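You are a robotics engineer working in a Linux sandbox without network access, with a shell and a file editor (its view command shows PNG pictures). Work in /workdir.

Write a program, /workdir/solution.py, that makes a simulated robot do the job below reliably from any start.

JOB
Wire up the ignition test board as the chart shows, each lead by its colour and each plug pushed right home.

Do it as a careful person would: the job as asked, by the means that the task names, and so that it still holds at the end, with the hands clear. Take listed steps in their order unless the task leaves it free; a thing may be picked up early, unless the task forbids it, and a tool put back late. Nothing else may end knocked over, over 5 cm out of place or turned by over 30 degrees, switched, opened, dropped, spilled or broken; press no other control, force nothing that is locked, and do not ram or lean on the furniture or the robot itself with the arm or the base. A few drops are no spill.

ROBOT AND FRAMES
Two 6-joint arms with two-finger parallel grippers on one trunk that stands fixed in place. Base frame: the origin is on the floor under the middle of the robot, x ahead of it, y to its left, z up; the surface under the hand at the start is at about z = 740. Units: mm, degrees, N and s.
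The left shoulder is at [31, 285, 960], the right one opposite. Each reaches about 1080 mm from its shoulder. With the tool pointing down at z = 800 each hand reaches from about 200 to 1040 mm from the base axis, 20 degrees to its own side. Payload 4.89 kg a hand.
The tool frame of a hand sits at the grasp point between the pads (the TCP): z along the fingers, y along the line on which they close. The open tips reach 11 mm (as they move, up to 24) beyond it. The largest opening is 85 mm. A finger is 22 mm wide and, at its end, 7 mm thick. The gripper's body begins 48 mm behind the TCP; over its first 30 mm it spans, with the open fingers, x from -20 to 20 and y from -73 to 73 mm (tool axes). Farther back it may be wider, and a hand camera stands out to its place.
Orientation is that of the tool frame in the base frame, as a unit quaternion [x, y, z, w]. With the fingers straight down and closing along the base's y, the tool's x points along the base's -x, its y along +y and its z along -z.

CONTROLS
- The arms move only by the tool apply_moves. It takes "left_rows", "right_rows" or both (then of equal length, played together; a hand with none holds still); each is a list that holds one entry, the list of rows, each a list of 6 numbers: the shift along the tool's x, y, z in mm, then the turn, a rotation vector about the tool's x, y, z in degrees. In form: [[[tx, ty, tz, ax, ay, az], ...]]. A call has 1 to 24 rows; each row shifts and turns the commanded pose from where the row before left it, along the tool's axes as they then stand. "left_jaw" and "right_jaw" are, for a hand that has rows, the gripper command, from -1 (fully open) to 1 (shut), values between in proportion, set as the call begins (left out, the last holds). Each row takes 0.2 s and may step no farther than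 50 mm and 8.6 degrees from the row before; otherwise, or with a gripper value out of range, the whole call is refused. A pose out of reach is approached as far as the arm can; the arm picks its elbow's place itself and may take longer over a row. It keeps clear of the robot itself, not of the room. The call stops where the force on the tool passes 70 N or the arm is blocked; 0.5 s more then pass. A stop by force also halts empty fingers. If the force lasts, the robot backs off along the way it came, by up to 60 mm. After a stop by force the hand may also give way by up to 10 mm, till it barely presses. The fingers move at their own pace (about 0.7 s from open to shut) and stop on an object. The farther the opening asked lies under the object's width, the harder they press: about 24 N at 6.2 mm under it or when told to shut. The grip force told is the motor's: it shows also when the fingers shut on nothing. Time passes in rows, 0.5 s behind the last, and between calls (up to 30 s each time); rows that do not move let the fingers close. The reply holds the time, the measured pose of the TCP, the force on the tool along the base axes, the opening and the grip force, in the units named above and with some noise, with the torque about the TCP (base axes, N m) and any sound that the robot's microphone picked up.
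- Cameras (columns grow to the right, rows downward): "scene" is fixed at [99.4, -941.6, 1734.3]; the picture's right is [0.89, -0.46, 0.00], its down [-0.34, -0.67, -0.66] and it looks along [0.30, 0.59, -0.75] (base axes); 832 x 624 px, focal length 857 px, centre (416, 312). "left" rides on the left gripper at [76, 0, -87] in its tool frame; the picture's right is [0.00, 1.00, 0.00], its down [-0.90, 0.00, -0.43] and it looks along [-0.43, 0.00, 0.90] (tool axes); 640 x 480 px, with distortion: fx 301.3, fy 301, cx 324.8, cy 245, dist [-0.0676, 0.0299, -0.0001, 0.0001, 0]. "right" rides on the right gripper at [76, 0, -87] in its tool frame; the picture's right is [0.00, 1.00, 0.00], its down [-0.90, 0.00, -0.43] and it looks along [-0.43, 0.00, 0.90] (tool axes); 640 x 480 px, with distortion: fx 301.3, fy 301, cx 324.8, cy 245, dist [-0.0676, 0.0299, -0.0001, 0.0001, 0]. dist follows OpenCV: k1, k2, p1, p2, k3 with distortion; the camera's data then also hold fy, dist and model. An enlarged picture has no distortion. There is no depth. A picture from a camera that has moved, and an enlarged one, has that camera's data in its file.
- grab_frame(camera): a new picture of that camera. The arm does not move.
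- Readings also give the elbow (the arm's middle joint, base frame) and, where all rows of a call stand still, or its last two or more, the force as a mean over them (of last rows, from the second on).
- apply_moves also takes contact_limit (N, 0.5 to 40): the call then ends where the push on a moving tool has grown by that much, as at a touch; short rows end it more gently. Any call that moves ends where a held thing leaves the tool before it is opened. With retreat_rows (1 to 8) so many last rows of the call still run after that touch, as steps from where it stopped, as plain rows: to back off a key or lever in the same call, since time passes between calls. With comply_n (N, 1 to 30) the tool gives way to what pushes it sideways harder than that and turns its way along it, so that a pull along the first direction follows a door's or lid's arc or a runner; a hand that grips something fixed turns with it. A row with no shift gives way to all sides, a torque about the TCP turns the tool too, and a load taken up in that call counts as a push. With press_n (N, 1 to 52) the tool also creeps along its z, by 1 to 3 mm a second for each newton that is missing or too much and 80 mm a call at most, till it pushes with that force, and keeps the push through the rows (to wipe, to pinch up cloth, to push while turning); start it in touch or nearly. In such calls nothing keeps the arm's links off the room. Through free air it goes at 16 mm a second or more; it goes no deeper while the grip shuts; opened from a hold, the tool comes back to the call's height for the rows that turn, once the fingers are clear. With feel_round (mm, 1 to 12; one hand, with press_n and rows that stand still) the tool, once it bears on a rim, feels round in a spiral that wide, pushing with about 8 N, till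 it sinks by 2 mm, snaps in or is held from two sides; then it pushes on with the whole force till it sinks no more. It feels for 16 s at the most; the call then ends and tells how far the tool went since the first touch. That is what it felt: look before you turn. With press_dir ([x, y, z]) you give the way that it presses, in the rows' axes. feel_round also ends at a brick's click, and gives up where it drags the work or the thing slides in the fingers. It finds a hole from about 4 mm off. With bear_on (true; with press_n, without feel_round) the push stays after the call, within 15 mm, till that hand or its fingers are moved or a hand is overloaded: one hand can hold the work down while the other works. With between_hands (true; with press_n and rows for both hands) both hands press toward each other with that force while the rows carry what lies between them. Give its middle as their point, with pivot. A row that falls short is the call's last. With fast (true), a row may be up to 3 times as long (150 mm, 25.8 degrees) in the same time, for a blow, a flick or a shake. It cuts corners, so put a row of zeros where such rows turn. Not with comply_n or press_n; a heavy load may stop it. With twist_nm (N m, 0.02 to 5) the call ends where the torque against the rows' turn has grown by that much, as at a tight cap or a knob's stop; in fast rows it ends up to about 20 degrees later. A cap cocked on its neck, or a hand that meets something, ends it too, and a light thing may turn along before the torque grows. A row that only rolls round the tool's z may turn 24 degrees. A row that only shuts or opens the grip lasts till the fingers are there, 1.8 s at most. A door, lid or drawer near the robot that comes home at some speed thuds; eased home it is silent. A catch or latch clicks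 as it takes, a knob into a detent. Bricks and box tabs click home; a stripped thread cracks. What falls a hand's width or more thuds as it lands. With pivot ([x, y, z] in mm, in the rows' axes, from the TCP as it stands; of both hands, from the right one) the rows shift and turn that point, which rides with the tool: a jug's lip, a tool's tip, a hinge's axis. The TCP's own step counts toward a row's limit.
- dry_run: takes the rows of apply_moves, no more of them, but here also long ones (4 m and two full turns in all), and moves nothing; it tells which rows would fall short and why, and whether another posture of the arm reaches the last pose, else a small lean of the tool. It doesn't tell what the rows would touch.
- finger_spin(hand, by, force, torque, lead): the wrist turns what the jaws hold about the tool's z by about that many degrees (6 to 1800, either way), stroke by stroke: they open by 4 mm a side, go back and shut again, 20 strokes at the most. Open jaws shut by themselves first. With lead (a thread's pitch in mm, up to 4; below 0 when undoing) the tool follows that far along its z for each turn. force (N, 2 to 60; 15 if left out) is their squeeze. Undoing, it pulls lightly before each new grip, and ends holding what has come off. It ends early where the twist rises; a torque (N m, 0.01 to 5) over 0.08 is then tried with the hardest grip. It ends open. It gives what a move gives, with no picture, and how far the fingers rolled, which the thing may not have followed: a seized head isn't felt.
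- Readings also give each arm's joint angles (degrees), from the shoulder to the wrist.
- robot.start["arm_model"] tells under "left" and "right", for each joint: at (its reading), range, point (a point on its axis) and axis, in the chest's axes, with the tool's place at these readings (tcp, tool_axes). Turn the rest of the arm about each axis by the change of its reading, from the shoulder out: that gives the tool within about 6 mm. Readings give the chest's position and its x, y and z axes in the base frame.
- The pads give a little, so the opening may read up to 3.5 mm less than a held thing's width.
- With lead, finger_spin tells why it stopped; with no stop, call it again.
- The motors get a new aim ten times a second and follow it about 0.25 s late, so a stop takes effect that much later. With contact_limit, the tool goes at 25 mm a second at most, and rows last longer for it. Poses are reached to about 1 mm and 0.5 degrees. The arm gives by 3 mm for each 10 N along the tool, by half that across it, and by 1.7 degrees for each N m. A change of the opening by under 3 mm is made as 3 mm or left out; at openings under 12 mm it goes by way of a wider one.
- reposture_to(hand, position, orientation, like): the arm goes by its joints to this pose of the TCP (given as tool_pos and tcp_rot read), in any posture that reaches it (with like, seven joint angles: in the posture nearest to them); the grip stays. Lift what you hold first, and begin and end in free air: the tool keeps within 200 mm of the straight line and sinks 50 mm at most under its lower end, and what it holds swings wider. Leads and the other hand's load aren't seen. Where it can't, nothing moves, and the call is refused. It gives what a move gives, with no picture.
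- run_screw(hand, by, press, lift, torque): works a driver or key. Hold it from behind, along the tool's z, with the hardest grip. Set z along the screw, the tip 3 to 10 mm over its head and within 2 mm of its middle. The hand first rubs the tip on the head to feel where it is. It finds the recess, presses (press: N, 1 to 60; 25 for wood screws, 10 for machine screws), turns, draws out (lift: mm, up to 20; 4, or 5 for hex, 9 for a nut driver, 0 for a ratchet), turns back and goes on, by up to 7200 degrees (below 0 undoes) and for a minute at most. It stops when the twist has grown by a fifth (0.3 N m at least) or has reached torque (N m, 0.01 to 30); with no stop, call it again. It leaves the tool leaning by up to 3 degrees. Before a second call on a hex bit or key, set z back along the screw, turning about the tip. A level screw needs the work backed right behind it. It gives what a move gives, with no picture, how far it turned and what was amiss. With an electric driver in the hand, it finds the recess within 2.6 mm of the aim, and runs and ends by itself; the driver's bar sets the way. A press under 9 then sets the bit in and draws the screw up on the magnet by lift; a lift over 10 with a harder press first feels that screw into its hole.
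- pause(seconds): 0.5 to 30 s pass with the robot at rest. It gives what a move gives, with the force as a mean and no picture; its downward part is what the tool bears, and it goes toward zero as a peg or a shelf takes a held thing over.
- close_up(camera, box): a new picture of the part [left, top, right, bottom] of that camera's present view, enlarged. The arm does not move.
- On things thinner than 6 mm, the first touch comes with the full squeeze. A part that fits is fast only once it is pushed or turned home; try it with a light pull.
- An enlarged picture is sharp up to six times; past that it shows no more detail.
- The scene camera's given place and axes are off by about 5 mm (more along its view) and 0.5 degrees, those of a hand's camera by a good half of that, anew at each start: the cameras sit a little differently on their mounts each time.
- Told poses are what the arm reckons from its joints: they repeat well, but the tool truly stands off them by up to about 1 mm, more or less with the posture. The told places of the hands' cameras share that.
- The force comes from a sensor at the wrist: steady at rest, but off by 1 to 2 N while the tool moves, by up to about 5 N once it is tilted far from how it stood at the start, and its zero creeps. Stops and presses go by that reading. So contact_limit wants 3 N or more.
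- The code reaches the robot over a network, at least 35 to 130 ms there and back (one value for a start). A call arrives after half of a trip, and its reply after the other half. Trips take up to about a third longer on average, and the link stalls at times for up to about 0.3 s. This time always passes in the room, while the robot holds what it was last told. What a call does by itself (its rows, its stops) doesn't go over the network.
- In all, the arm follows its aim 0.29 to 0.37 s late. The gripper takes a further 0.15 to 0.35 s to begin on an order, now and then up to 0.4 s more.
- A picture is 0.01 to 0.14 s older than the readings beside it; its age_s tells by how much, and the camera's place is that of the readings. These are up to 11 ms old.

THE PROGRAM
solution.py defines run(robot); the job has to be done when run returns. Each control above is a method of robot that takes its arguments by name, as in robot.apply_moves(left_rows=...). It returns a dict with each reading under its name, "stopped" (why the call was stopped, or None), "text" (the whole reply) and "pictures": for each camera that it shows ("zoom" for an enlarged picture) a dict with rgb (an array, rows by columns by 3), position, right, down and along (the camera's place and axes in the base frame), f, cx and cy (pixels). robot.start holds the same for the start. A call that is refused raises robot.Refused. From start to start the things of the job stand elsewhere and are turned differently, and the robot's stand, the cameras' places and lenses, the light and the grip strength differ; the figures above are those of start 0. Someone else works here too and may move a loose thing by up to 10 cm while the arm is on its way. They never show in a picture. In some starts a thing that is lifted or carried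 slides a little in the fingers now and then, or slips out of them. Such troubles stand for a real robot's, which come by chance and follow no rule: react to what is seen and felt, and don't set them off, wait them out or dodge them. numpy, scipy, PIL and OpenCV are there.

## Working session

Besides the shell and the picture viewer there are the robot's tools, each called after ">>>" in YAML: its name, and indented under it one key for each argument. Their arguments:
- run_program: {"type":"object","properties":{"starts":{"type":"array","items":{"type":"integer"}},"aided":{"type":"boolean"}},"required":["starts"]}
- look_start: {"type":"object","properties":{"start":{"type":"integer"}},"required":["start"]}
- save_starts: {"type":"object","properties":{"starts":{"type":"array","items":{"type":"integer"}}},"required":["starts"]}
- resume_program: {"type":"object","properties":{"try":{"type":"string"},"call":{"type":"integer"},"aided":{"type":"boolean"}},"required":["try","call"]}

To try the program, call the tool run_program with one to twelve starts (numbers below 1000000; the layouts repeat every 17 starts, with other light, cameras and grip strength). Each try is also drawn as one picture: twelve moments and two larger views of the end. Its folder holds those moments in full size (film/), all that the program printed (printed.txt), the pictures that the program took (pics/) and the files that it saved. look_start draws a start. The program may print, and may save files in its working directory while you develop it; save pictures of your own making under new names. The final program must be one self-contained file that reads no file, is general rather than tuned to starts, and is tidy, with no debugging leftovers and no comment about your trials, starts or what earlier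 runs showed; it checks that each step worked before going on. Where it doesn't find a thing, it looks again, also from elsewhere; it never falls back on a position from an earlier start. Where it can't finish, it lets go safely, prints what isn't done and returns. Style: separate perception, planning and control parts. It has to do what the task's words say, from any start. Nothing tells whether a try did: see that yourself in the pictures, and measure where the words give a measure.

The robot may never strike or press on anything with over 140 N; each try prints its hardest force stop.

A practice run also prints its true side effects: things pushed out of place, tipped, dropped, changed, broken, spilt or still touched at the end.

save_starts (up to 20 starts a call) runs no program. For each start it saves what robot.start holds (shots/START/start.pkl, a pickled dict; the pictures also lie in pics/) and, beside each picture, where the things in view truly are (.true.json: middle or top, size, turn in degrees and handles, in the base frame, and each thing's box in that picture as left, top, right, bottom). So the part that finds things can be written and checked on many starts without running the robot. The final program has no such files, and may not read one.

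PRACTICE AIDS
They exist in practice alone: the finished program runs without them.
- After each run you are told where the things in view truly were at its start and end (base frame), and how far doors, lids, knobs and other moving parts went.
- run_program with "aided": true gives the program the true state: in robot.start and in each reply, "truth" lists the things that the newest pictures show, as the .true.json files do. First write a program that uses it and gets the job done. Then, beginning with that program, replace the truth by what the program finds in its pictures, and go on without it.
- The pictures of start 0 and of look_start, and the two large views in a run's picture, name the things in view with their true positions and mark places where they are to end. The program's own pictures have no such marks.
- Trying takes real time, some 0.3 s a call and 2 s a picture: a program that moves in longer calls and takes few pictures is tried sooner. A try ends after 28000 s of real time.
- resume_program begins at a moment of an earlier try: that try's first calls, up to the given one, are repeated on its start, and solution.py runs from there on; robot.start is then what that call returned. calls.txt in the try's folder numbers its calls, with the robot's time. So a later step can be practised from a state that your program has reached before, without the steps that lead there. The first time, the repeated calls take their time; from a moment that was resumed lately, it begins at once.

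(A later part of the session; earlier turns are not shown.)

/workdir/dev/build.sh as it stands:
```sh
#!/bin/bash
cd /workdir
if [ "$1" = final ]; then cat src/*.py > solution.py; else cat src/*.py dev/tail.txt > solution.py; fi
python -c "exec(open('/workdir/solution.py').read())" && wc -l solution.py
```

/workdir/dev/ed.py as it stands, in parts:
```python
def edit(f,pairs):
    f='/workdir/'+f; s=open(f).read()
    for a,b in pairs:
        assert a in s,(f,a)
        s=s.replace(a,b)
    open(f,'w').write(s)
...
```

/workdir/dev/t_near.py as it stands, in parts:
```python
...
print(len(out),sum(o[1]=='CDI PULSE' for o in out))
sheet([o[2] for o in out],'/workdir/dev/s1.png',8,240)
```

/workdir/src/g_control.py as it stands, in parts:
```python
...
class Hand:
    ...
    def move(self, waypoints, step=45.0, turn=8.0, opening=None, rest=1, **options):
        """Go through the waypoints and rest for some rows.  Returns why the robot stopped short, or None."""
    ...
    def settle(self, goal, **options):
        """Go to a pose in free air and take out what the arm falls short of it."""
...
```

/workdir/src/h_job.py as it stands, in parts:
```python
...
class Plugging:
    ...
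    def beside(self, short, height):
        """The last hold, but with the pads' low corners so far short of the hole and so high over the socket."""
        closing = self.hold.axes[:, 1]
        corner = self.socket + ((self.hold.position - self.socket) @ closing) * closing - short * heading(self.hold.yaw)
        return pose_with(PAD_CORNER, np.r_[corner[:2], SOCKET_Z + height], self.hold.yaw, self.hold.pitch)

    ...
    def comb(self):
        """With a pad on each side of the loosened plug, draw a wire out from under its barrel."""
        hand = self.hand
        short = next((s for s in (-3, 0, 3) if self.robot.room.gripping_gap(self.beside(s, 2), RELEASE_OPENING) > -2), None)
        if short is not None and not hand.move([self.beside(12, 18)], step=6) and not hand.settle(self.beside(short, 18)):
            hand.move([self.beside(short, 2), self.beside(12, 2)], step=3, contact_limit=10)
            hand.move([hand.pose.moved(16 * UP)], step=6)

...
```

```bash
cd /workdir && python - <<'EOF'
import sys; sys.path.insert(0,'/workdir/dev')
from ed import *
edit('src/h_job.py',[("if short is not None and not hand.move([self.beside(12, 18)], step=6) and not hand.settle(self.beside(short, 18)):","if short is not None and not hand.settle(self.beside(short, 18)):")])
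EOF
cat src/b_view.py src/c_board.py
```

```text
# ======================================================================================
# Perception: pictures and cameras
# ======================================================================================

@dataclass
class Mount:
    """What is learnt about one hand camera: its error in its own axes, and its white."""
    shift: np.ndarray
    turn: np.ndarray
    white: np.ndarray


def colour_classes(rgb):
    """Soft masks of the leads' colours and of brass in a white-balanced picture."""
    rgb = cv2.GaussianBlur(rgb.astype(np.float32), (0, 0), 0.7)
    logs = np.log(rgb + 8)
    red, blue = logs[..., 0] - logs[..., 1], logs[..., 2] - logs[..., 1]
    grey = rgb.mean(2)
    light = np.log((grey + 8) / float(np.percentile(grey[::4, ::4], 60) + 8))
    golden = ramp(red, -0.15, -0.02) * ramp(red, 0.45, 0.32)
    bluish = ramp(blue - red, 0.1, 0.6) * ramp(blue, 0.1, 0.28)
    beside_blue = ramp(cv2.dilate(bluish, np.ones((3, 3), np.uint8)), 0.3, 0.8)
    return {
        "yellow": ramp(-blue, 0.46, 0.95) * golden,
        "brass": ramp(-blue, 0.24, 0.5) * golden,
        "red": ramp(red, 0.33, 0.7) * ramp(blue, -0.42, -0.27),
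        "green": ramp(-red, 0.0, 0.38) * ramp(-blue, -0.05, 0.12),
        "blue": bluish,
        "black": (ramp(blue - red - 0.22 * np.maximum(light, -0.8), -0.19, 0.02) * ramp(light, 0.35, 0.05)
                  * ramp(np.hypot(red, blue - 0.03), 0.36, 0.22) * (1 - beside_blue)),
    }


class View:
    """One picture with its camera model."""

    def __init__(self, picture, hand, mount):
        self.hand, self.mount = hand, mount
        self.raw = np.asarray(picture["rgb"], np.uint8)
        self.size = np.array(self.raw.shape[1::-1])
        self.focal = np.array([picture["f"], picture.get("fy", picture["f"])], float)
        self.centre = np.array([picture["cx"], picture["cy"]], float)
        self.k1, self.k2 = np.asarray(picture.get("dist", (0.0, 0.0)), float)[:2]
        self.told_position = np.array(picture["position"], float)
        axes = np.column_stack([picture[k] for k in ("right", "down", "along")])
        self.told_axes = Rotation.from_matrix(axes).as_matrix()
        self.use_mount(mount.shift, mount.turn)
        self.hidden = np.zeros(self.raw.shape[:2], np.uint8)

    @property
    def rgb(self):
        return self.raw.astype(np.float32)

    def use_mount(self, shift, turn):
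        self.position = self.told_position + self.told_axes @ shift
        self.axes = self.told_axes @ Rotation.from_rotvec(turn, degrees=True).as_matrix()

    def project(self, points):
        q = (np.asarray(points, float) - self.position) @ self.axes
        n = q[..., :2] / np.maximum(q[..., 2:], 1e-3)
        r2 = np.minimum((n * n).sum(-1, keepdims=True), 4.0)
        return n * (1 + self.k1 * r2 + self.k2 * r2 * r2) * self.focal + self.centre

    def rays(self, pixels):
        bent = (np.asarray(pixels, float) - self.centre) / self.focal
        n = bent
        for _ in range(8):
            r2 = (n * n).sum(-1, keepdims=True)
            n = bent / (1 + self.k1 * r2 + self.k2 * r2 * r2)
        return unit(np.concatenate([n, np.ones_like(n[..., :1])], -1) @ self.axes.T)

    def on_level(self, pixels, z):
        rays = self.rays(pixels)
        return self.position + rays * (z - self.position[2]) / np.minimum(rays[..., 2:], -1e-3)

    def shows(self, pixels, margin=1.0):
        return np.all((pixels >= margin) & (pixels <= self.size - 1 - margin), axis=-1)

    def pixels_per_mm(self, point):
        return self.focal[0] / max((point - self.position) @ self.axes[:, 2], 1.0)

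    def offset_to(self, point, pixel):
        """The shift of the camera that would make the point appear at that pixel."""
        ray, sight = self.rays(pixel), point - self.position
        return sight - (sight @ ray) * ray

    def hide(self, balls):
        """Disregard what the picture shows where these balls (x, y, z, radius) are."""
        for ball in balls:
            if (ball[:3] - self.position) @ self.axes[:, 2] > 1.5 * ball[3]:
                middle = tuple(int(round(x)) for x in self.project(ball[:3]))
                cv2.circle(self.hidden, middle, int(ball[3] * self.pixels_per_mm(ball[:3])), 1, -1)

    @cached_property
    def classes(self):
        return {name: np.uint8(255 * mask + 0.5) for name, mask in colour_classes(self.rgb / self.mount.white).items()}

    @lru_cache(maxsize=36)
    def blurred(self, colour, level):
        pair = np.dstack([self.classes[colour], self.classes["brass"]]) * np.float32(1 / 255)
        pair = cv2.GaussianBlur(pair, (0, 0), 2 ** (level / 4))
        pair[self.hidden > 0] = np.nan
        return pair

    def likeness(self, colour, blur, place):
        """For each pixel, how much it looks like that lead, and how much like a brass pin (0 to 1).

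        The blur is in mm at the distance of the place."""
        return self.blurred(colour, int(np.clip(round(4 * np.log2(blur * self.pixels_per_mm(place))), -4, 20)))

    @lru_cache(maxsize=24)
    def patches(self, colour, size):
        """How much each pixel stands out as the middle of a patch or line of that colour and width."""
        place = self.on_level(self.size * [0.5, 0.35], BENCH_Z)
        inner, outer = (self.likeness(colour, share * size, place)[..., 0] for share in (0.25, 0.9))
        return inner - outer

    def sample(self, image, points):
        """The image's values at points in the room, NaN outside the picture."""
        pixels = self.project(points).astype(np.float32)
        flat = pixels.reshape(-1, 2)
        padded = np.resize(flat, (-(-len(flat) // 1024), 1024, 2))
        values = cv2.remap(image, padded, None, cv2.INTER_LINEAR,
                           borderMode=cv2.BORDER_CONSTANT, borderValue=(np.nan,) * 4)
        return values.reshape((-1,) + image.shape[2:])[:len(flat)].reshape(pixels.shape[:-1] + image.shape[2:])


def level_grid(centre, half_x, half_y, step):
    """Points of a level rectangle round a centre; rows run along x, columns along y."""
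    xs, ys = np.arange(-half_x, half_x + step / 2, step), np.arange(-half_y, half_y + step / 2, step)
    gx, gy = np.meshgrid(xs, ys, indexing="ij")
    return np.stack([gx, gy, np.zeros_like(gx)], -1) + centre


def peaks(score, floor, window):
    """Index pairs of the local maxima above a floor, the highest first."""
    found = np.argwhere((score >= ndimage.maximum_filter(score, window)) & (score > floor))
    return found[np.argsort(-score[tuple(found.T)])]


def known_mean(values, least=1):
    """The mean over the first axis of what isn't NaN, as if at least so many were known."""
    values = np.array(values)
    return np.nan_to_num(values).sum(0) / np.maximum(np.isfinite(values).sum(0), least)


# ======================================================================================
# Perception: the board
# ======================================================================================

@dataclass
class Board:
    """The row of sockets: where the first one is, and the yaw of the way from front to back."""
    origin: np.ndarray
    yaw: float

    @cached_property
    def axes(self):
        """Columns: along the row, from front to back, up."""
        return np.column_stack([heading(self.yaw - 90), heading(self.yaw), UP])

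    def place(self, along, back, z):
        return np.r_[(self.origin + self.axes @ [along, back, 0])[:2], z]

    def socket(self, name):
        return self.place(SOCKETS[name], 0, self.origin[2])

    def local(self, points):
        return (points - self.origin) @ self.axes


def spot_holes(view):
    """Places at socket height that look like a small dark hole in a bright face."""
    grid = level_grid(np.r_[view.position[:2], SOCKET_Z], 380, 450, 1.0)
    picture = view.rgb.mean(2)
    grey = np.nan_to_num(np.vstack([view.sample(picture, strip) for strip in np.array_split(grid, 8)]))
    smooth = cv2.GaussianBlur(grey, (0, 0), 1.0)
    rings = np.zeros((19, 19), np.uint8)
    for radius, angle in product((6, 8.5), np.arange(12) * np.pi / 6):
        rings[9 + round(radius * np.cos(angle)), 9 + round(radius * np.sin(angle))] = 1
    darkest = cv2.erode(smooth, rings)
    score = (darkest - smooth) / (darkest + 15) * (darkest > 0.9 * np.median(grey[grey > 0]))
    return np.array([grid[i, j] for i, j in peaks(score, 0.15, 7)[:40]]).reshape(-1, 3)


def match_board(spots):
    """The board whose sockets best match the spots, or None."""
    offsets = np.array(list(SOCKETS.values()))
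    gaps = offsets[None] - offsets[:, None]
    best, best_score = None, 5.0
    for a in spots:
        for b in spots:
            length = np.linalg.norm(b - a)
            if length < 70 or b[1] >= a[1]:
                continue
            along = (b - a) / length
            for first in np.nonzero(np.abs(gaps - length) < 4 + 0.03 * length)[0]:
                origin = a - offsets[first] * along
                misses = np.linalg.norm(origin + offsets[:, None, None] * along - spots, axis=2).min(1)
                score = np.exp(-(misses / 9) ** 2).sum()
                if score > best_score:
                    best, best_score = Board(origin, yaw_of(along) + 90), score
    return best


def find_hole(view, guess, reach):
    """The pixel of the hole's middle, if a clean hole shows within reach of the guess."""
    step = 0.25
    grid = level_grid(guess, reach + 8, reach + 8, step)
    grey = view.sample(view.rgb.mean(2), grid)
    if np.isnan(grey).mean() > 0.3:
        return None
    grey = np.nan_to_num(grey)
    blur = max(0.6, 0.8 / view.pixels_per_mm(guess))
    smooth = cv2.GaussianBlur(grey, (0, 0), blur / step)
    ring = HOLE_R + 1.6 + 1.5 * blur
    round_about = np.array([np.roll(smooth, (round(ring / step * np.cos(a)), round(ring / step * np.sin(a))), (0, 1))
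                            for a in np.arange(16) * np.pi / 8])
    inside = cv2.GaussianBlur(grey, (0, 0), 1.4 / step)
    score = (round_about.min(0) - inside) / (round_about.max(0) + 15)
    score[np.linalg.norm(grid - guess, axis=2) > reach] = 0
    index = np.unravel_index(np.argmax(score), score.shape)
    if score[index] < 0.1:
        return None
    middle = grid[index]
    for _ in range(3):
        offset = (grid - middle)[..., :2]
        radius = np.linalg.norm(offset, axis=2)
        rim = (radius > ring - 0.6) & (radius < ring + 0.6)
        terms = np.dstack([offset, np.ones_like(radius)])
        face = terms @ np.linalg.lstsq(terms[rim], grey[rim], rcond=None)[0]
        weight = ramp(1 - grey / np.maximum(face, 1), 0.08, 0.3) * (radius < ring - 0.3)
        if weight.sum() * step ** 2 < 6:
            return None
        middle = (grid * weight[..., None]).sum((0, 1)) / weight.sum()
    return view.project(middle)


def calibrate(views, board, mounts, reach):
    """Fit the board's place and the hand cameras' mounts to the holes in the views.

    Returns the board and, for each hand, the views and sockets whose holes agree with the fit."""
    seen = [(view, name, pixel) for view in views for name in SOCKETS
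            for pixel in [find_hole(view, board.socket(name), reach)] if pixel is not None]

    def unpack(x):
        for view in views:
            own = x[4:10] if view.hand == "left" else x[10:16]
            view.use_mount(own[:3], own[3:])
        return Board(x[:3].copy(), x[3])

    def misses(x):
        fitted = unpack(x)
        return np.array([(view.project(fitted.socket(name)) - pixel) / view.pixels_per_mm(fitted.socket(name))
                         for view, name, pixel in seen]).reshape(-1, 2)

    spread = np.tile([4.0, 4.0, 8.0, 0.6, 0.6, 0.6], 2)
    start = np.concatenate([board.origin, [board.yaw]] + [np.r_[mounts[h].shift, mounts[h].turn] for h in HANDS])
    x = least_squares(lambda x: np.r_[misses(x).ravel() / 0.5, x[4:] / spread, (x[2] - SOCKET_Z) / 0.05],
                      start, loss="soft_l1").x
    good = np.linalg.norm(misses(x), axis=1) < 1.5
    board = unpack(x)
    for hand, own in zip(HANDS, (x[4:10], x[10:16])):
        mounts[hand].shift, mounts[hand].turn = own[:3], own[3:]
    return board, {hand: [(view, name) for (view, name, _), ok in zip(seen, good) if ok and view.hand == hand] for hand in HANDS}


def white_of(sightings, board):
    """A camera's white, from the faces beside the holes that it saw or, if those are overexposed, from the bench."""
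    def tint(colours, darkest, brightest):
        colours = np.concatenate(colours)
        colours = colours[(colours.max(1) > darkest) & (colours.max(1) < brightest)]
        return np.median(colours / np.maximum(colours[:, 1:2], 1), axis=0) if len(colours) >= 8 else None

    faces = [view.sample(view.rgb, board.socket(name) + 8 * board.axes[:, 0] * [[1], [-1]]) for view, name in sightings]
    before_board = np.array([board.place(along, back, BENCH_Z) for along in range(0, 600, 15) for back in range(-240, -70, 15)])
    bench = [view.sample(view.rgb / BENCH_TINT, before_board) for view in {view for view, _ in sightings}]
    return next(white for white in (tint(faces, 60, 247), tint(bench, 45, 215), np.ones(3)) if white is not None)
```

```bash
cd /workdir && cat src/d_leads.py
```

```text
# ======================================================================================
# Perception: plugs and wires
# ======================================================================================

PLUG_SEEN = 0.24   # the least score of a real plug
HELD_SEEN = 0.15   # and of one that the fingers half hide
WIRE_STEP = 5.0


@dataclass(frozen=True)
class Plug:
    """The middle of a plug's barrel and the way its pin points."""
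    colour: str
    centre: np.ndarray
    axis: np.ndarray
    score: float = 1.0

    def point(self, along):
        return self.centre + along * self.axis

    @property
    def tilt(self):
        """How far the pin points under the level."""
        return float(np.degrees(np.arcsin(np.clip(-self.axis[2], -1, 1))))

    def overlaps(self, plug):
        offset = self.centre - plug.centre
        return np.linalg.norm(offset) < 26 and np.linalg.norm(np.cross(offset, plug.axis)) < 10

    def into_frame(self, origin, axes):
        return replace(self, centre=(self.centre - origin) @ axes, axis=self.axis @ axes)

    def out_of_frame(self, origin, axes):
        return replace(self, centre=origin + axes @ self.centre, axis=axes @ self.axis)


@dataclass(frozen=True)
class Crossing:
    """Where a lead passes over or under the lead of that colour."""
    along: int     # mm from the front of the barrel
    colour: str
    on_top: bool
    side: float    # 1 if, towards the plug, the other lead goes on to the left; else -1


@dataclass(frozen=True)
class End:
    """A loose end of a lead: its plug, points of the wire from there on, and its crossings in their order."""
    plug: Plug
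    wire: np.ndarray
    crossings: tuple = ()

    @property
    def balls(self):
        plug = [np.r_[self.plug.point(along), radius] for along, radius in
                ((-17, 3.5), (-8, BARREL_R), (0, BARREL_R), (8, BARREL_R), (16, PIN_R), (22, PIN_R))]
        return np.vstack([plug, np.column_stack([self.wire, np.full(len(self.wire), WIRE_R)])])

    @cached_property
    def course(self):
        """Points a millimetre apart along the barrel and the wire."""
        corners = np.vstack([self.plug.point(BARREL_END), self.wire])
        lengths = np.r_[0, np.cumsum(np.linalg.norm(np.diff(corners, axis=0), axis=1))]
        points = np.column_stack([np.interp(np.arange(lengths[-1]), lengths, column) for column in corners.T])
        return ndimage.gaussian_filter1d(points, 2, axis=0, mode="nearest")


def seated_plug(colour, socket, proud=0.0):
    return Plug(colour, socket + (PIN_TIP - HOME_DEPTH + proud) * UP, -UP)


# A plug's outline.  Each row: place along the axis, place across it, the radius of the rim it lies on
# (0 on a side), the outward direction along and across, the class (0 lead, 1 brass) and a weight.
OUTLINE = np.array([(along, side * across, rim, out_along, side * out_across, kind, weight) for side in (-1, 1)
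                    for along, across, rim, out_along, out_across, kind, weight in
                    [(t, BARREL_R, 0, 0, 1, 0, 1.0) for t in (-10, -6, -2, 2, 6, 10)]
                    + [(BARREL_END, w, BARREL_R, 1, 0, 0, 1.2) for w in (3.4, 4.6)]
                    + [(-BARREL_END, 5.0, BARREL_R, -1, 0, 0, 0.7), (-16, 3.4, 0, 0, 1, 0, 0.6), (-20, 2.6, 0, 0, 1, 0, 0.6)]
                    + [(t, PIN_R, 0, 0, 1, 1, 1.2) for t in (15.5, 18, 20, 22)]
                    + [(PIN_TIP, 0.5, 0, 1, 0, 1, 0.8)]])
# Points on the axis.  Each row: place along it, the class, and the weight for or against that class.
SPINE = np.array([(-8, 0, 1), (0, 0, 1), (8, 0, 1), (-17, 0, 1), (-25, 0, 0.7), (18, 1, 1), (21.5, 1, 1),
                  (21, 0, -1), (28, 0, -1), (31, 0, -1)], float)


def plug_scores(views, colour, centres, axes, width, with_pin=True, least=0.7):
    """How well each plug pose fits the views, about 0.5 at best; width is the edge's softness in mm.

    What is hidden is left out of the mean, down to a least number of whole outlines."""
    outline, spine = (rows if with_pin else rows[rows[:, 0] <= BARREL_END] for rows in (OUTLINE, SPINE))
    along, across, rim, out_along, out_across, kind, weight = outline.T
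    brass_is_lead = (colour == "yellow") & (spine[:, 0] == 21)
    signed = np.r_[weight, spine[:, 2] * (1 - 0.7 * brass_is_lead) * 0.4 * width]
    total, weights = np.zeros(len(centres)), np.zeros(len(centres))
    for view in views:
        if not view.shows(view.project(centres[0]), -60):
            continue
        likeness = view.likeness(colour, 0.6 * width, centres[0])
        sight = unit(centres - view.position)
        side = unit(np.cross(axes, sight))
        away, onward = np.cross(side, axes), np.cross(sight, side)
        bulge = -np.sign((sight * axes).sum(1))[:, None] * out_along * np.sqrt(np.maximum(rim ** 2 - across ** 2, 0))
        edge = (centres[:, None] + along[:, None] * axes[:, None] + across[:, None] * side[:, None]
                + bulge[..., None] * away[:, None])
        outward = width * (out_along[:, None] * onward[:, None] + out_across[:, None] * side[:, None])
        contrast = view.sample(likeness, edge - outward) - view.sample(likeness, edge + outward)
        middle = view.sample(likeness, centres[:, None] + spine[:, :1] * axes[:, None])
        values = np.hstack([contrast[:, np.arange(len(kind)), kind.astype(int)],
                            middle[:, np.arange(len(spine)), spine[:, 1].astype(int)]])
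        total += np.nan_to_num(values) @ signed
        weights += np.isfinite(values) @ np.abs(signed)
    return total / np.maximum(weights, least * weight.sum())


def best_plug(views, colour, centres, axes, width, prior, **scoring):
    """The best of all pairings of a centre with an axis."""
    centres, axes = np.repeat(centres, len(axes), 0), np.tile(axes, (len(centres), 1))
    merit = plug_scores(views, colour, centres, axes, width, **scoring) - prior(centres, axes)
    best = np.argmax(merit)
    return Plug(colour, centres[best], axes[best], float(merit[best]))


def refine_plug(views, plug, stages, prior, **scoring):
    """Search round a plug pose; each stage gives the edge width, and the spread in place and direction."""
    rng = np.random.default_rng(0)
    mean = np.r_[plug.centre, plug.axis]
    for width, reach, swing in stages:
        spread = np.diag([reach ** 2] * 3 + [np.radians(swing) ** 2] * 3)
        for _ in range(6):
            trials = rng.multivariate_normal(mean, spread, 200)
            trials[0] = mean
            centres, axes = trials[:, :3], unit(trials[:, 3:])
            merit = plug_scores(views, plug.colour, centres, axes, width, **scoring) - prior(centres, axes)
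            best = np.hstack([centres, axes])[np.argsort(-merit)[:20]]
            spread = (best - mean).T @ (best - mean) / len(best) + 1e-8 * np.eye(6)
            mean = best.mean(0)
    centre, axis = mean[:3], unit(mean[3:])
    return Plug(plug.colour, centre, axis, float(plug_scores(views, plug.colour, centre[None], axis[None], 1.2)[0]))


def lowest_point(centres, axes):
    rim = centres[..., 2] - BARREL_END * np.abs(axes[..., 2]) - BARREL_R * np.sqrt(1 - np.minimum(axes[..., 2] ** 2, 1))
    return np.minimum(rim, centres[..., 2] + (PIN_TIP - 1.5) * axes[..., 2] - 1.5)


def resting_prior(centres, axes):
    """A loose plug is never under the bench top, and mostly lies flat on it."""
    above = lowest_point(centres, axes) - BENCH_Z
    return 0.03 * np.maximum(-above, 0) + 0.04 * np.tanh(np.maximum(above, 0) / 8) + 0.03 * np.tanh(np.abs(axes[:, 2]) / 0.4)


def barrel_spots(views, colour, room):
    """Places where the views agree on a patch of the colour as big as a barrel, the clearest first."""
    heights = BENCH_Z + np.arange(BARREL_R, 110, 2.0)
    spots = []
    for view in views:
        for pixel in peaks(np.nan_to_num(view.patches(colour, 2 * BARREL_R)), 0.18, 13)[:25, ::-1]:
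            places = view.on_level(np.tile(pixel, (len(heights), 1)), heights[:, None])
            clarity = known_mean([v.sample(v.patches(colour, 2 * BARREL_R), places) for v in views], min(len(views), 1.5))
            clarity = (clarity - 0.03 * np.tanh((heights - heights[0]) / 8)) * room.may_hold_loose_plug(colour, places)
            spots.append((clarity.max(), places[np.argmax(clarity)]))
    kept = []
    for clarity, place in sorted(spots, key=lambda spot: room.doubt(colour, spot[1]) - spot[0]):
        if clarity > 0.12 and all(np.linalg.norm(place - k) > 14 for k in kept):
            kept.append(place)
    return kept[:7]


def barrel_contrasts(views, plug, wire_alongside=False):
    """How clearly both long sides of the barrel stand out in each view that shows them, the clearest first."""
    line = plug.point(np.arange(-10, 11, 4)[:, None])
    contrasts = []
    for view in views:
        sides = np.multiply.outer([[1], [-1]], unit(np.cross(plug.axis, plug.centre - view.position)))
        likeness = view.likeness(plug.colour, 0.7, plug.centre)
        inner, outer, beyond = (view.sample(likeness, line + (BARREL_R + out) * sides)[..., 0] for out in (-1.7, 1.7, 5.5))
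        contrasts.append((inner - (np.fmin(outer, beyond) if wire_alongside else outer)).min(0).mean())
    return sorted(filter(np.isfinite, contrasts), reverse=True)


def is_loose_plug(views, plug, room):
    """Tells a plug from a wire by its barrel; among the board's coloured parts, two views must show that well."""
    if plug.score < PLUG_SEEN or not room.may_hold_loose_plug(plug.colour, plug.centre[None])[0]:
        return False
    if room.is_on_bench(plug.centre):
        return max(barrel_contrasts(views, plug, wire_alongside=True), default=0) > 0.2
    contrasts = barrel_contrasts(views, plug)
    return len(contrasts) > 1 and contrasts[1] > 0.4 and plug.score > 1.3 * PLUG_SEEN


def find_plugs(views, colour, room):
    """The loose plugs of a colour in the views, the surest first.  The wire helps to tell which way one points."""
    def sureness(plug):
        return plug.score - room.doubt(colour, plug.centre)

    directions = np.array([np.cos(tilt) * heading(yaw) - np.sin(tilt) * UP
                           for tilt in np.radians([0, 25, 55]) for yaw in range(0, 360, 15)])
    seeds = [best_plug(views, colour, level_grid(spot, 3, 3, 3).reshape(-1, 3), directions, 2.4,
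                       lambda centres, axes: 0.5 * resting_prior(centres, axes))
             for spot in barrel_spots(views, colour, room)]
    fits = [refine_plug(views, replace(seed, axis=seed.axis * [way, way, 1]), [(2.0, 2.5, 9), (1.2, 1.2, 5)], resting_prior)
            for seed in sorted(seeds, key=sureness, reverse=True)[:4] if seed.score > 0.15 for way in (1, -1)]
    fits = [plug for plug in fits if is_loose_plug(views, plug, room)]
    plugs = []
    for plug in sorted(fits, key=lambda fit: sureness(fit) + 0.02 * len(trace_wire(views, fit, 35)), reverse=True):
        if not any(plug.overlaps(p) for p in plugs):
            plugs.append(plug)
    return plugs


def track_plug(view, plug, reach, swing):
    """Where a close view from above shows a loose plug that may have slid or swung a little."""
    def prior(centres, axes):
        return (0.01 * np.abs(centres[:, 2] - plug.centre[2]) + 0.3 * np.abs(axes[:, 2] - plug.axis[2])
                + 0.002 * np.linalg.norm(centres - plug.centre, axis=1))

    axes = turned(plug.axis, np.linspace(-swing, swing, 11))
    rough = best_plug([view], plug.colour, level_grid(plug.centre, reach, reach, 2).reshape(-1, 3), axes, 2.0, prior)
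    return refine_plug([view], rough, [(1.4, 1.2, 5), (0.7, 0.5, 2)], prior)


def fit_held_plug(views, plug, closing, reach, swing):
    """Where the views show a plug that may have slid or turned between pads that close along closing."""
    def prior(centres, axes):
        shift = centres - plug.centre
        return (0.008 * (shift @ closing) ** 2 + 10 * (axes @ closing) ** 2
                + 0.003 * np.linalg.norm(shift, axis=1) + 0.05 * np.linalg.norm(axes - plug.axis, axis=1))

    plane = np.array([plug.axis, np.cross(closing, plug.axis), closing])
    centres = plug.centre + level_grid(np.zeros(3), reach, reach, 1.0).reshape(-1, 3) @ plane
    axes = Rotation.from_rotvec(np.outer(np.arange(-swing, swing + 1, 4), closing), degrees=True).apply(plug.axis)
    least = 1.4 * len(views)   # so that a pose gains nothing by hiding behind a finger
    rough = best_plug(views, plug.colour, centres, axes, 1.4, prior, least=least)
    return refine_plug(views, rough, [(1.0, 0.8, 3), (0.5, 0.4, 1.5)], prior, least=least)


def pin_shows(view, plug):
    """Whether the brass pin stands out where the plug's pose puts it."""
    line = plug.point(np.arange(17, 23, 1.8)[:, None])
    sides = np.multiply.outer([[1], [-1]], unit(np.cross(plug.axis, plug.centre - view.position)))
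    likeness = view.likeness(plug.colour, 0.4, plug.centre)
    inner, outer = (view.sample(likeness, line + radius * sides)[..., 1] for radius in (PIN_R - 1, PIN_R + 1))
    return np.nan_to_num(inner - outer).mean() > 0.25


def standing_height(views, colour, socket):
    """How far a plug stands proud of its socket, or None if none of that colour is seen in it."""
    heights = np.arange(-2.5, HOME_DEPTH + 1, 0.25)
    offsets = level_grid(np.zeros(3), 1.5, 1.5, 0.75).reshape(-1, 3)
    centres = (seated_plug(colour, socket).centre + heights[:, None, None] * UP + offsets).reshape(-1, 3)
    scores = plug_scores(views, colour, centres, np.tile(-UP, (len(centres), 1)), 0.8, with_pin=False)
    scores = (scores.reshape(len(heights), -1) - 0.03 * (offsets ** 2).sum(1)).max(1)
    return float(heights[np.argmax(scores)]) if scores.max() > max(PLUG_SEEN, scores[0]) else None


def trace_wire(views, plug, length):
    """Points of the wire from a plug onwards, as far as the views bear it out (a beam search)."""
    ring = np.arange(10) * np.pi / 5
    bends = np.vstack([[0, 0]] + [size * np.column_stack([np.cos(ring), np.sin(ring)]) for size in (0.1, 0.26)])
    starts = level_grid(plug.point(CONE_END), 1, 1, 1).reshape(-1, 1, 3)
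    paths, ways, gains = starts, np.tile(-plug.axis, (len(starts), 1)), np.zeros((len(starts), 1))
    merit = np.zeros(len(starts))
    for _ in range(int(length / WIRE_STEP)):
        side = unit(np.cross(ways, [0.02, 0.01, 1]))
        onward = unit(ways[:, None] + bends[:, :1] * side[:, None] + bends[:, 1:] * np.cross(side, ways)[:, None])
        points = paths[:, -1:] + WIRE_STEP * onward
        points[..., 2] = np.maximum(points[..., 2], BENCH_Z + WIRE_R)
        onward = unit(points - paths[:, -1:])
        gain = known_mean([np.clip(v.sample(v.patches(plug.colour, 2 * WIRE_R), points), 0, 0.3) for v in views],
                          min(len(views), 1.5))
        total = (merit[:, None] + gain - 0.9 * ((onward - ways[:, None]) ** 2).sum(2)
                 - 0.015 * np.tanh((points[..., 2] - BENCH_Z - WIRE_R) / 5)).ravel()
        order = np.argsort(-total)[:1500]
        cells = np.round(np.hstack([points.reshape(-1, 3) / [1.2, 1.2, 2], onward.reshape(-1, 3) / 0.15])[order])
        keep = order[np.sort(np.unique(cells, axis=0, return_index=True)[1])[:200]]
        parent = keep // len(bends)
        paths = np.concatenate([paths[parent], points.reshape(-1, 1, 3)[keep]], 1)
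        gains = np.hstack([gains[parent], gain.reshape(-1, 1)[keep]])
        ways, merit = onward.reshape(-1, 3)[keep], total[keep]
    return paths[0, :np.argmax(np.cumsum(gains[0] - 0.07)) + 1]


def find_lead(views, colour, room):
    """The lead's loose ends.  A doubtful plug counts only if a wire of its colour leaves it."""
    wanted = len(room.empty_sockets(colour))
    ends = []
    for plug in find_plugs(views, colour, room):
        if len(ends) < wanted:
            wire = trace_wire(views, plug, 200)
            if len(wire) * WIRE_STEP > 45 or plug.score > 1.6 * PLUG_SEEN:
                ends.append(End(plug, wire))
    return ends


def interruption(views, end, along, crossed):
    """How far a lead takes on the crossed lead's colour near that point of its course (0 to 1), or NaN if unseen."""
    def shade(view, wire):
        values = view.sample(view.rgb, wire)
        values = values[np.isfinite(values[:, 0])]
        return np.median(values, axis=0) if len(values) > 3 else np.full(3, np.nan)

    stretch = np.arange(max(along - 9, 0), min(along + 10, len(end.course)))
    leeway = ramp(stretch, 24, 40)[:, None] * unit(np.cross(np.gradient(end.course, axis=0)[stretch], UP))
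    band = end.course[stretch] + np.multiply.outer(np.linspace(-1.5, 1.5, 7), leeway)
    changes = []
    for view in views:
        own = shade(view, end.wire)
        towards = shade(view, crossed.wire) - own
        changes.append(((view.sample(view.rgb, band) - own) @ towards / (towards @ towards + 1)).min(0).max())
    changes = list(filter(np.isfinite, changes))
    return np.median(changes) if changes else np.nan


def find_crossings(views, end, others):
    """Where this end crosses other leads.  The one that takes on the other's colour there lies under."""
    crossings = []
    for crossed in others:
        distances = np.linalg.norm(end.course[:, None, :2] - crossed.course[:, :2], axis=2)
        nearest = distances.argmin(1)
        own_way, their_way = np.gradient(end.course, axis=0), np.gradient(crossed.course, axis=0)[nearest]
        aside = np.cross(their_way, end.course - crossed.course[nearest])[:, 2]
        for i in np.nonzero((aside[:-1] * aside[1:] < 0) & (distances.min(1)[:-1] < 1.5))[0]:
            verdict = interruption(views, crossed, nearest[i], end) - interruption(views, end, i, crossed)
            if abs(verdict) > 0.35 and not any(c.colour == crossed.plug.colour and abs(c.along - i) < 15 for c in crossings):
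                side = np.sign(np.cross(own_way[i], their_way[i])[2] * (own_way[i] @ their_way[i]))
                crossings.append(Crossing(int(i), crossed.plug.colour, bool(verdict > 0), side))
    return tuple(sorted(crossings, key=lambda crossing: crossing.along))
```

```bash
cd /workdir && echo "{'weak':['again','regrip','none','regrip','again','loosen1','regrip']}" > dev/cfg.txt; dev/build.sh
```

```text
2226 solution.py
```

>>> run_program:
  starts: [35,36,37,40,42,44,46,48]
  aided: true

```text
start 35: the program ran to its end; ended at 1150 s after 797 calls; force stops 0; side effects: none; picture: runs/023_start35/film.png
truly, at the start (base frame, mm): yellow lead middle [378.0, 235.0, 743.0]; yellow plug middle [395.0, 394.0, 746.0], turned 174.0 degrees; yellow plug middle [365.0, 77.0, 746.0], turned -5.0 degrees; black lead middle [367.0, 292.0, 743.0]; black plug middle [379.0, 451.0, 746.0], turned -4.0 degrees; black plug middle [356.0, 133.0, 746.0], turned 180.0 degrees; blue lead middle [345.0, 173.0, 742.0]; blue plug middle [371.0, 331.0, 746.0], turned -10.0 degrees; blue plug middle [319.0, 15.0, 746.0], turned 171.0 degrees; green lead middle [399.0, -175.0, 742.0]; green plug middle [392.0, -15.0, 746.0], turned -177.0 degrees; green plug middle [407.0, -334.0, 746.0], turned -177.0 degrees; red lead middle [305.0, -132.0, 742.0]; red plug middle [265.0, 23.0, 746.0], turned -166.0 degrees; red plug middle [344.0, -287.0, 746.0], turned -166.0 degrees; wiring chart middle [726.0, 98.0, 873.0], turned -86.0 degrees
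truly, at the end (base frame, mm): yellow lead middle [466.0, 239.0, 817.0]; yellow plug middle [481.0, 215.0, 791.0], turned 14.0 degrees; yellow plug middle [481.0, 300.0, 791.0], turned -45.0 degrees; black lead middle [471.0, 153.0, 825.0]; black plug middle [481.0, 60.0, 791.0], turned 11.0 degrees; black plug middle [481.0, 175.0, 791.0], turned 10.0 degrees; blue lead middle [496.0, 36.0, 861.0]; blue plug middle [481.0, -30.0, 791.0], turned 165.0 degrees; green lead middle [474.0, -77.0, 838.0]; green plug middle [481.0, -160.0, 791.0], turned 48.0 degrees; green plug middle [481.0, -70.0, 791.0], turned 179.0 degrees; red lead middle [485.0, -223.0, 822.0]; red plug middle [481.0, -305.0, 791.0], turned -44.0 degrees; red plug middle [481.0, -200.0, 791.0], turned 167.0 degrees; scrap tray middle [445.0, 675.0, 754.0], turned -90.0 degrees; base gasket middle [320.0, -708.0, 760.0], turned -90.0 degrees
All five leads are plugged in as the chart shows.
[797 t1150 p222] cpu 62 MB 381 T 11 S 4 P 13

start 36: the program ran to its end; ended at 930 s after 624 calls; force stops 0; side effects: none; picture: runs/023_start36/film.png
truly, at the start (base frame, mm): yellow lead middle [332.0, 117.0, 742.0]; yellow plug middle [336.0, 277.0, 746.0], turned -2.0 degrees; yellow plug middle [329.0, -43.0, 746.0], turned 179.0 degrees; black lead middle [368.0, 216.0, 743.0]; black plug middle [378.0, 375.0, 746.0], turned -180.0 degrees; black plug middle [357.0, 57.0, 746.0], turned -3.0 degrees; blue lead middle [355.0, 273.0, 742.0]; blue plug middle [326.0, 427.0, 746.0], turned -173.0 degrees; blue plug middle [379.0, 118.0, 746.0], turned 2.0 degrees; green lead middle [279.0, -94.0, 743.0]; green plug middle [297.0, 62.0, 746.0], turned -12.0 degrees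; green plug middle [273.0, -252.0, 746.0], turned 178.0 degrees; red lead middle [302.0, -172.0, 742.0]; red plug middle [302.0, -14.0, 746.0], turned 176.0 degrees; red plug middle [308.0, -331.0, 746.0], turned -178.0 degrees; wiring chart middle [714.0, -96.0, 873.0], turned -87.0 degrees
truly, at the end (base frame, mm): yellow lead middle [502.0, 258.0, 877.0]; yellow plug middle [481.0, 300.0, 791.0], turned 45.0 degrees; yellow plug middle [481.0, 215.0, 791.0], turned -176.0 degrees; black lead middle [524.0, 117.0, 827.0]; black plug middle [481.0, 175.0, 791.0], turned -16.0 degrees; blue lead middle [500.0, 37.0, 851.0]; blue plug middle [481.0, 135.0, 791.0], turned 2.0 degrees; blue plug middle [481.0, -30.0, 791.0], turned -161.0 degrees; green lead middle [487.0, -79.0, 825.0]; green plug middle [481.0, -160.0, 791.0], turned 26.0 degrees; green plug middle [481.0, -70.0, 791.0], turned 165.0 degrees; red lead middle [481.0, -219.0, 830.0]; red plug middle [481.0, -305.0, 791.0], turned 15.0 degrees; red plug middle [481.0, -200.0, 791.0], turned 164.0 degrees; scrap tray middle [445.0, 675.0, 754.0], turned -90.0 degrees; base gasket middle [320.0, -708.0, 760.0], turned -90.0 degrees
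All five leads are plugged in as the chart shows.
[624 t930 p176] cpu 53 MB 376 T 10 S 3 P 10

start 37: the program ran to its end; ended at 955 s after 619 calls; force stops 0; side effects: none; picture: runs/023_start37/film.png
truly, at the start (base frame, mm): yellow lead middle [417.0, 157.0, 742.0]; yellow plug middle [420.0, 317.0, 746.0], turned 179.0 degrees; yellow plug middle [414.0, -3.0, 746.0], turned 179.0 degrees; black lead middle [360.0, 272.0, 742.0]; black plug middle [376.0, 113.0, 746.0], turned -174.0 degrees; blue lead middle [317.0, 179.0, 742.0]; blue plug middle [349.0, 22.0, 746.0], turned -169.0 degrees; green lead middle [424.0, -255.0, 742.0]; green plug middle [412.0, -95.0, 746.0], turned -176.0 degrees; green plug middle [435.0, -415.0, 746.0], turned -176.0 degrees; red lead middle [258.0, -147.0, 742.0]; red plug middle [289.0, 10.0, 746.0], turned 169.0 degrees; red plug middle [228.0, -304.0, 746.0], turned 169.0 degrees; wiring chart middle [735.0, -89.0, 873.0], turned -87.0 degrees
truly, at the end (base frame, mm): yellow lead middle [513.0, 262.0, 870.0]; yellow plug middle [481.0, 300.0, 791.0], turned 27.0 degrees; yellow plug middle [481.0, 215.0, 791.0], turned -177.0 degrees; black lead middle [518.0, 104.0, 858.0]; black plug middle [481.0, 175.0, 791.0], turned 14.0 degrees; black plug middle [481.0, 60.0, 791.0], turned -158.0 degrees; blue lead middle [511.0, 47.0, 857.0]; blue plug middle [481.0, 135.0, 791.0], turned -14.0 degrees; blue plug middle [481.0, -30.0, 791.0], turned -135.0 degrees; green lead middle [508.0, -113.0, 874.0]; green plug middle [481.0, -70.0, 791.0], turned 16.0 degrees; green plug middle [481.0, -160.0, 791.0], turned 179.0 degrees; red lead middle [482.0, -220.0, 826.0]; red plug middle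 [481.0, -305.0, 791.0], turned -27.0 degrees; red plug middle [481.0, -200.0, 791.0], turned -116.0 degrees; scrap tray middle [445.0, 675.0, 754.0], turned -90.0 degrees
All five leads are plugged in as the chart shows.
[619 t955 p180] cpu 51 MB 376 T 10 S 3 P 10

start 40: the program ran to its end; ended at 965 s after 652 calls; force stops 0; side effects: none; picture: runs/023_start40/film.png
truly, at the start (base frame, mm): yellow lead middle [313.0, 99.0, 744.0]; yellow plug middle [287.0, 254.0, 746.0], turned -177.0 degrees; yellow plug middle [339.0, -56.0, 746.0], turned 3.0 degrees; black lead middle [348.0, 258.0, 742.0]; black plug middle [323.0, 416.0, 746.0], turned -171.0 degrees; black plug middle [373.0, 100.0, 746.0], turned -171.0 degrees; blue lead middle [287.0, 147.0, 743.0]; blue plug middle [238.0, 297.0, 746.0], turned -167.0 degrees; blue plug middle [368.0, 9.0, 746.0], turned -24.0 degrees; green lead middle [404.0, -276.0, 742.0]; green plug middle [370.0, -120.0, 746.0], turned -167.0 degrees; green plug middle [440.0, -432.0, 746.0], turned -167.0 degrees; red lead middle [308.0, -243.0, 742.0]; red plug middle [297.0, -83.0, 746.0], turned -176.0 degrees; red plug middle [319.0, -403.0, 746.0], turned -176.0 degrees; wiring chart middle [752.0, -70.0, 873.0], turned -85.0 degrees
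truly, at the end (base frame, mm): yellow lead middle [512.0, 261.0, 871.0]; yellow plug middle [481.0, 300.0, 791.0], turned 20.0 degrees; yellow plug middle [481.0, 215.0, 791.0], turned 178.0 degrees; black lead middle [487.0, 146.0, 821.0]; black plug middle [481.0, 60.0, 791.0], turned -1.0 degrees; black plug middle [481.0, 175.0, 791.0], turned 178.0 degrees; blue lead middle [504.0, 39.0, 848.0]; blue plug middle [481.0, 135.0, 791.0], turned 32.0 degrees; blue plug middle [481.0, -30.0, 791.0], turned 171.0 degrees; green lead middle [461.0, -151.0, 826.0]; green plug middle [481.0, -160.0, 791.0], turned 2.0 degrees; green plug middle [481.0, -70.0, 791.0], turned 149.0 degrees; red lead middle [493.0, -223.0, 828.0]; red plug middle [481.0, -305.0, 791.0], turned -32.0 degrees; red plug middle [481.0, -200.0, 791.0], turned 153.0 degrees; scrap tray middle [445.0, 675.0, 754.0], turned -90.0 degrees
All five leads are plugged in as the chart shows.
[652 t965 p188] cpu 60 MB 375 T 10 S 3 P 10

start 42: the program ran to its end; ended at 931 s after 638 calls; force stops 0; side effects: none; picture: runs/023_start42/film.png
truly, at the start (base frame, mm): yellow lead middle [427.0, 251.0, 742.0]; yellow plug middle [451.0, 410.0, 746.0], turned 171.0 degrees; yellow plug middle [403.0, 93.0, 746.0], turned 171.0 degrees; black lead middle [273.0, 102.0, 742.0]; black plug middle [299.0, 260.0, 746.0], turned 171.0 degrees; black plug middle [247.0, -56.0, 746.0], turned 171.0 degrees; blue lead middle [341.0, 194.0, 742.0]; blue plug middle [349.0, 354.0, 746.0], turned 177.0 degrees; blue plug middle [333.0, 34.0, 746.0], turned 177.0 degrees; green lead middle [400.0, -209.0, 742.0]; green plug middle [398.0, -50.0, 746.0], turned -179.0 degrees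; green plug middle [403.0, -370.0, 746.0], turned -179.0 degrees; red lead middle [349.0, -200.0, 742.0]; red plug middle [358.0, -40.0, 746.0], turned 177.0 degrees; red plug middle [341.0, -360.0, 746.0], turned 177.0 degrees; wiring chart middle [711.0, -70.0, 873.0], turned -89.0 degrees
truly, at the end (base frame, mm): yellow lead middle [486.0, 212.0, 826.0]; yellow plug middle [481.0, 300.0, 791.0], turned -59.0 degrees; yellow plug middle [481.0, 215.0, 791.0], turned -170.0 degrees; black lead middle [483.0, 149.0, 823.0]; black plug middle [481.0, 60.0, 791.0], turned 14.0 degrees; black plug middle [481.0, 175.0, 791.0], turned 178.0 degrees; blue lead middle [501.0, 42.0, 864.0]; blue plug middle [481.0, 135.0, 791.0], turned -3.0 degrees; blue plug middle [481.0, -30.0, 791.0], turned -154.0 degrees; green lead middle [510.0, -117.0, 873.0]; green plug middle [481.0, -70.0, 791.0], turned 1.0 degrees; green plug middle [481.0, -160.0, 791.0], turned 178.0 degrees; red lead middle [504.0, -274.0, 866.0]; red plug middle [481.0, -200.0, 791.0], turned -1.0 degrees; red plug middle [481.0, -305.0, 791.0], turned 138.0 degrees; scrap tray middle [445.0, 675.0, 754.0], turned -90.0 degrees
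All five leads are plugged in as the chart shows.
[638 t931 p192] cpu 65 MB 388 T 10 S 2 P 11

start 44: the program ran to its end; ended at 978 s after 658 calls; force stops 0; side effects: none; picture: runs/023_start44/film.png
truly, at the start (base frame, mm): yellow lead middle [384.0, 238.0, 743.0]; yellow plug middle [400.0, 382.0, 746.0], turned 152.0 degrees; yellow plug middle [394.0, 87.0, 746.0], turned -11.0 degrees; black lead middle [370.0, 290.0, 743.0]; black plug middle [369.0, 449.0, 746.0], turned -2.0 degrees; black plug middle [367.0, 132.0, 746.0], turned 177.0 degrees; blue lead middle [347.0, 77.0, 742.0]; blue plug middle [356.0, 236.0, 746.0], turned 178.0 degrees; blue plug middle [338.0, -83.0, 746.0], turned 177.0 degrees; green lead middle [301.0, -159.0, 744.0]; green plug middle [232.0, -16.0, 746.0], turned 25.0 degrees; green plug middle [370.0, -303.0, 746.0], turned -153.0 degrees; red lead middle [359.0, -322.0, 742.0]; red plug middle [352.0, -162.0, 746.0], turned 2.0 degrees; red plug middle [364.0, -481.0, 746.0], turned -178.0 degrees; wiring chart middle [743.0, 39.0, 873.0], turned -87.0 degrees
truly, at the end (base frame, mm): yellow lead middle [499.0, 262.0, 878.0]; yellow plug middle [481.0, 300.0, 791.0], turned 24.0 degrees; yellow plug middle [481.0, 215.0, 791.0], turned -163.0 degrees; black lead middle [473.0, 107.0, 808.0]; black plug middle [481.0, 175.0, 791.0], turned -14.0 degrees; black plug middle [481.0, 60.0, 791.0], turned -140.0 degrees; blue lead middle [486.0, 71.0, 831.0]; blue plug middle [481.0, -30.0, 791.0], turned -11.0 degrees; green lead middle [487.0, -152.0, 818.0]; green plug middle [481.0, -160.0, 791.0], turned 16.0 degrees; green plug middle [481.0, -70.0, 791.0], turned -165.0 degrees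; red lead middle [501.0, -245.0, 866.0]; red plug middle [481.0, -305.0, 791.0], turned -40.0 degrees; red plug middle [481.0, -200.0, 791.0], turned -105.0 degrees; base gasket middle [320.0, -708.0, 760.0], turned -90.0 degrees; finned head middle [485.0, -685.0, 754.0], turned -85.0 degrees
All five leads are plugged in as the chart shows.
[658 t978 p188] cpu 52 MB 377 T 11 S 3 P 11

start 46: the program ran to its end; ended at 846 s after 567 calls; force stops 0; side effects: none; picture: runs/023_start46/film.png
truly, at the start (base frame, mm): yellow lead middle [431.0, 111.0, 742.0]; yellow plug middle [436.0, 271.0, 746.0], turned 178.0 degrees; yellow plug middle [427.0, -49.0, 746.0], turned 178.0 degrees; black lead middle [434.0, 180.0, 748.0]; black plug middle [458.0, 338.0, 746.0], turned -4.0 degrees; black plug middle [380.0, 33.0, 747.0], turned -159.0 degrees; blue lead middle [383.0, 220.0, 742.0]; blue plug middle [366.0, 379.0, 746.0], turned 6.0 degrees; blue plug middle [398.0, 60.0, 746.0], turned -174.0 degrees; green lead middle [457.0, -222.0, 742.0]; green plug middle [489.0, -65.0, 746.0], turned 169.0 degrees; green plug middle [425.0, -379.0, 746.0], turned 169.0 degrees; red lead middle [355.0, -182.0, 742.0]; red plug middle [366.0, -22.0, 746.0], turned 176.0 degrees; red plug middle [345.0, -341.0, 746.0], turned 176.0 degrees; wiring chart middle [874.0, -35.0, 873.0], turned -90.0 degrees
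truly, at the end (base frame, mm): yellow lead middle [603.0, 255.0, 877.0]; yellow plug middle [581.0, 300.0, 791.0], turned -11.0 degrees; yellow plug middle [581.0, 215.0, 791.0], turned -179.0 degrees; black lead middle [582.0, 149.0, 818.0]; black plug middle [581.0, 60.0, 791.0], turned 16.0 degrees; black plug middle [581.0, 175.0, 791.0], turned 165.0 degrees; blue lead middle [603.0, 39.0, 859.0]; blue plug middle [581.0, 135.0, 791.0], turned 8.0 degrees; blue plug middle [581.0, -30.0, 791.0], turned 176.0 degrees; green lead middle [562.0, -152.0, 830.0]; green plug middle [581.0, -160.0, 791.0], turned 0.0 degrees; green plug middle [581.0, -70.0, 791.0], turned 153.0 degrees; red lead middle [592.0, -278.0, 869.0]; red plug middle [581.0, -200.0, 791.0], turned -10.0 degrees; red plug middle [581.0, -305.0, 791.0], turned 164.0 degrees; base gasket middle [420.0, -708.0, 760.0], turned -90.0 degrees
All five leads are plugged in as the chart shows.
[567 t846 p163] cpu 45 MB 369 T 10 S 0 P 10

start 48: the program ran to its end; ended at 1044 s after 675 calls; force stops 0; side effects: none; picture: runs/023_start48/film.png
truly, at the start (base frame, mm): yellow lead middle [423.0, 81.0, 742.0]; yellow plug middle [422.0, 241.0, 746.0], turned -180.0 degrees; yellow plug middle [423.0, -79.0, 746.0], turned -180.0 degrees; black lead middle [324.0, 200.0, 742.0]; black plug middle [290.0, 354.0, 746.0], turned -169.0 degrees; black plug middle [348.0, 45.0, 746.0], turned -179.0 degrees; blue lead middle [323.0, 241.0, 743.0]; blue plug middle [352.0, 398.0, 746.0], turned -10.0 degrees; blue plug middle [296.0, 83.0, 746.0], turned 175.0 degrees; green lead middle [358.0, -209.0, 742.0]; green plug middle [323.0, -53.0, 746.0], turned -167.0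 degrees; green plug middle [394.0, -365.0, 746.0], turned -167.0 degrees; red lead middle [417.0, -137.0, 742.0]; red plug middle [416.0, 23.0, 746.0], turned -180.0 degrees; red plug middle [419.0, -296.0, 746.0], turned -180.0 degrees; wiring chart middle [729.0, -67.0, 873.0], turned -96.0 degrees
truly, at the end (base frame, mm): yellow lead middle [453.0, 232.0, 851.0]; yellow plug middle [481.0, 215.0, 791.0], turned -60.0 degrees; yellow plug middle [481.0, 300.0, 791.0], turned -137.0 degrees; black lead middle [516.0, 107.0, 862.0]; black plug middle [481.0, 175.0, 791.0], turned 15.0 degrees; black plug middle [481.0, 60.0, 791.0], turned -138.0 degrees; blue lead middle [505.0, 41.0, 858.0]; blue plug middle [481.0, 135.0, 791.0], turned 13.0 degrees; blue plug middle [481.0, -30.0, 791.0], turned -170.0 degrees; green lead middle [513.0, -117.0, 870.0]; green plug middle [481.0, -70.0, 791.0], turned -2.0 degrees; green plug middle [481.0, -160.0, 791.0], turned 174.0 degrees; red lead middle [499.0, -277.0, 866.0]; red plug middle [481.0, -200.0, 791.0], turned 4.0 degrees; red plug middle [481.0, -305.0, 791.0], turned 140.0 degrees; scrap tray middle [445.0, 675.0, 754.0], turned -90.0 degrees
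All five leads are plugged in as the chart shows.
[675 t1044 p188] cpu 57 MB 377 T 10 S 5 P 10
```

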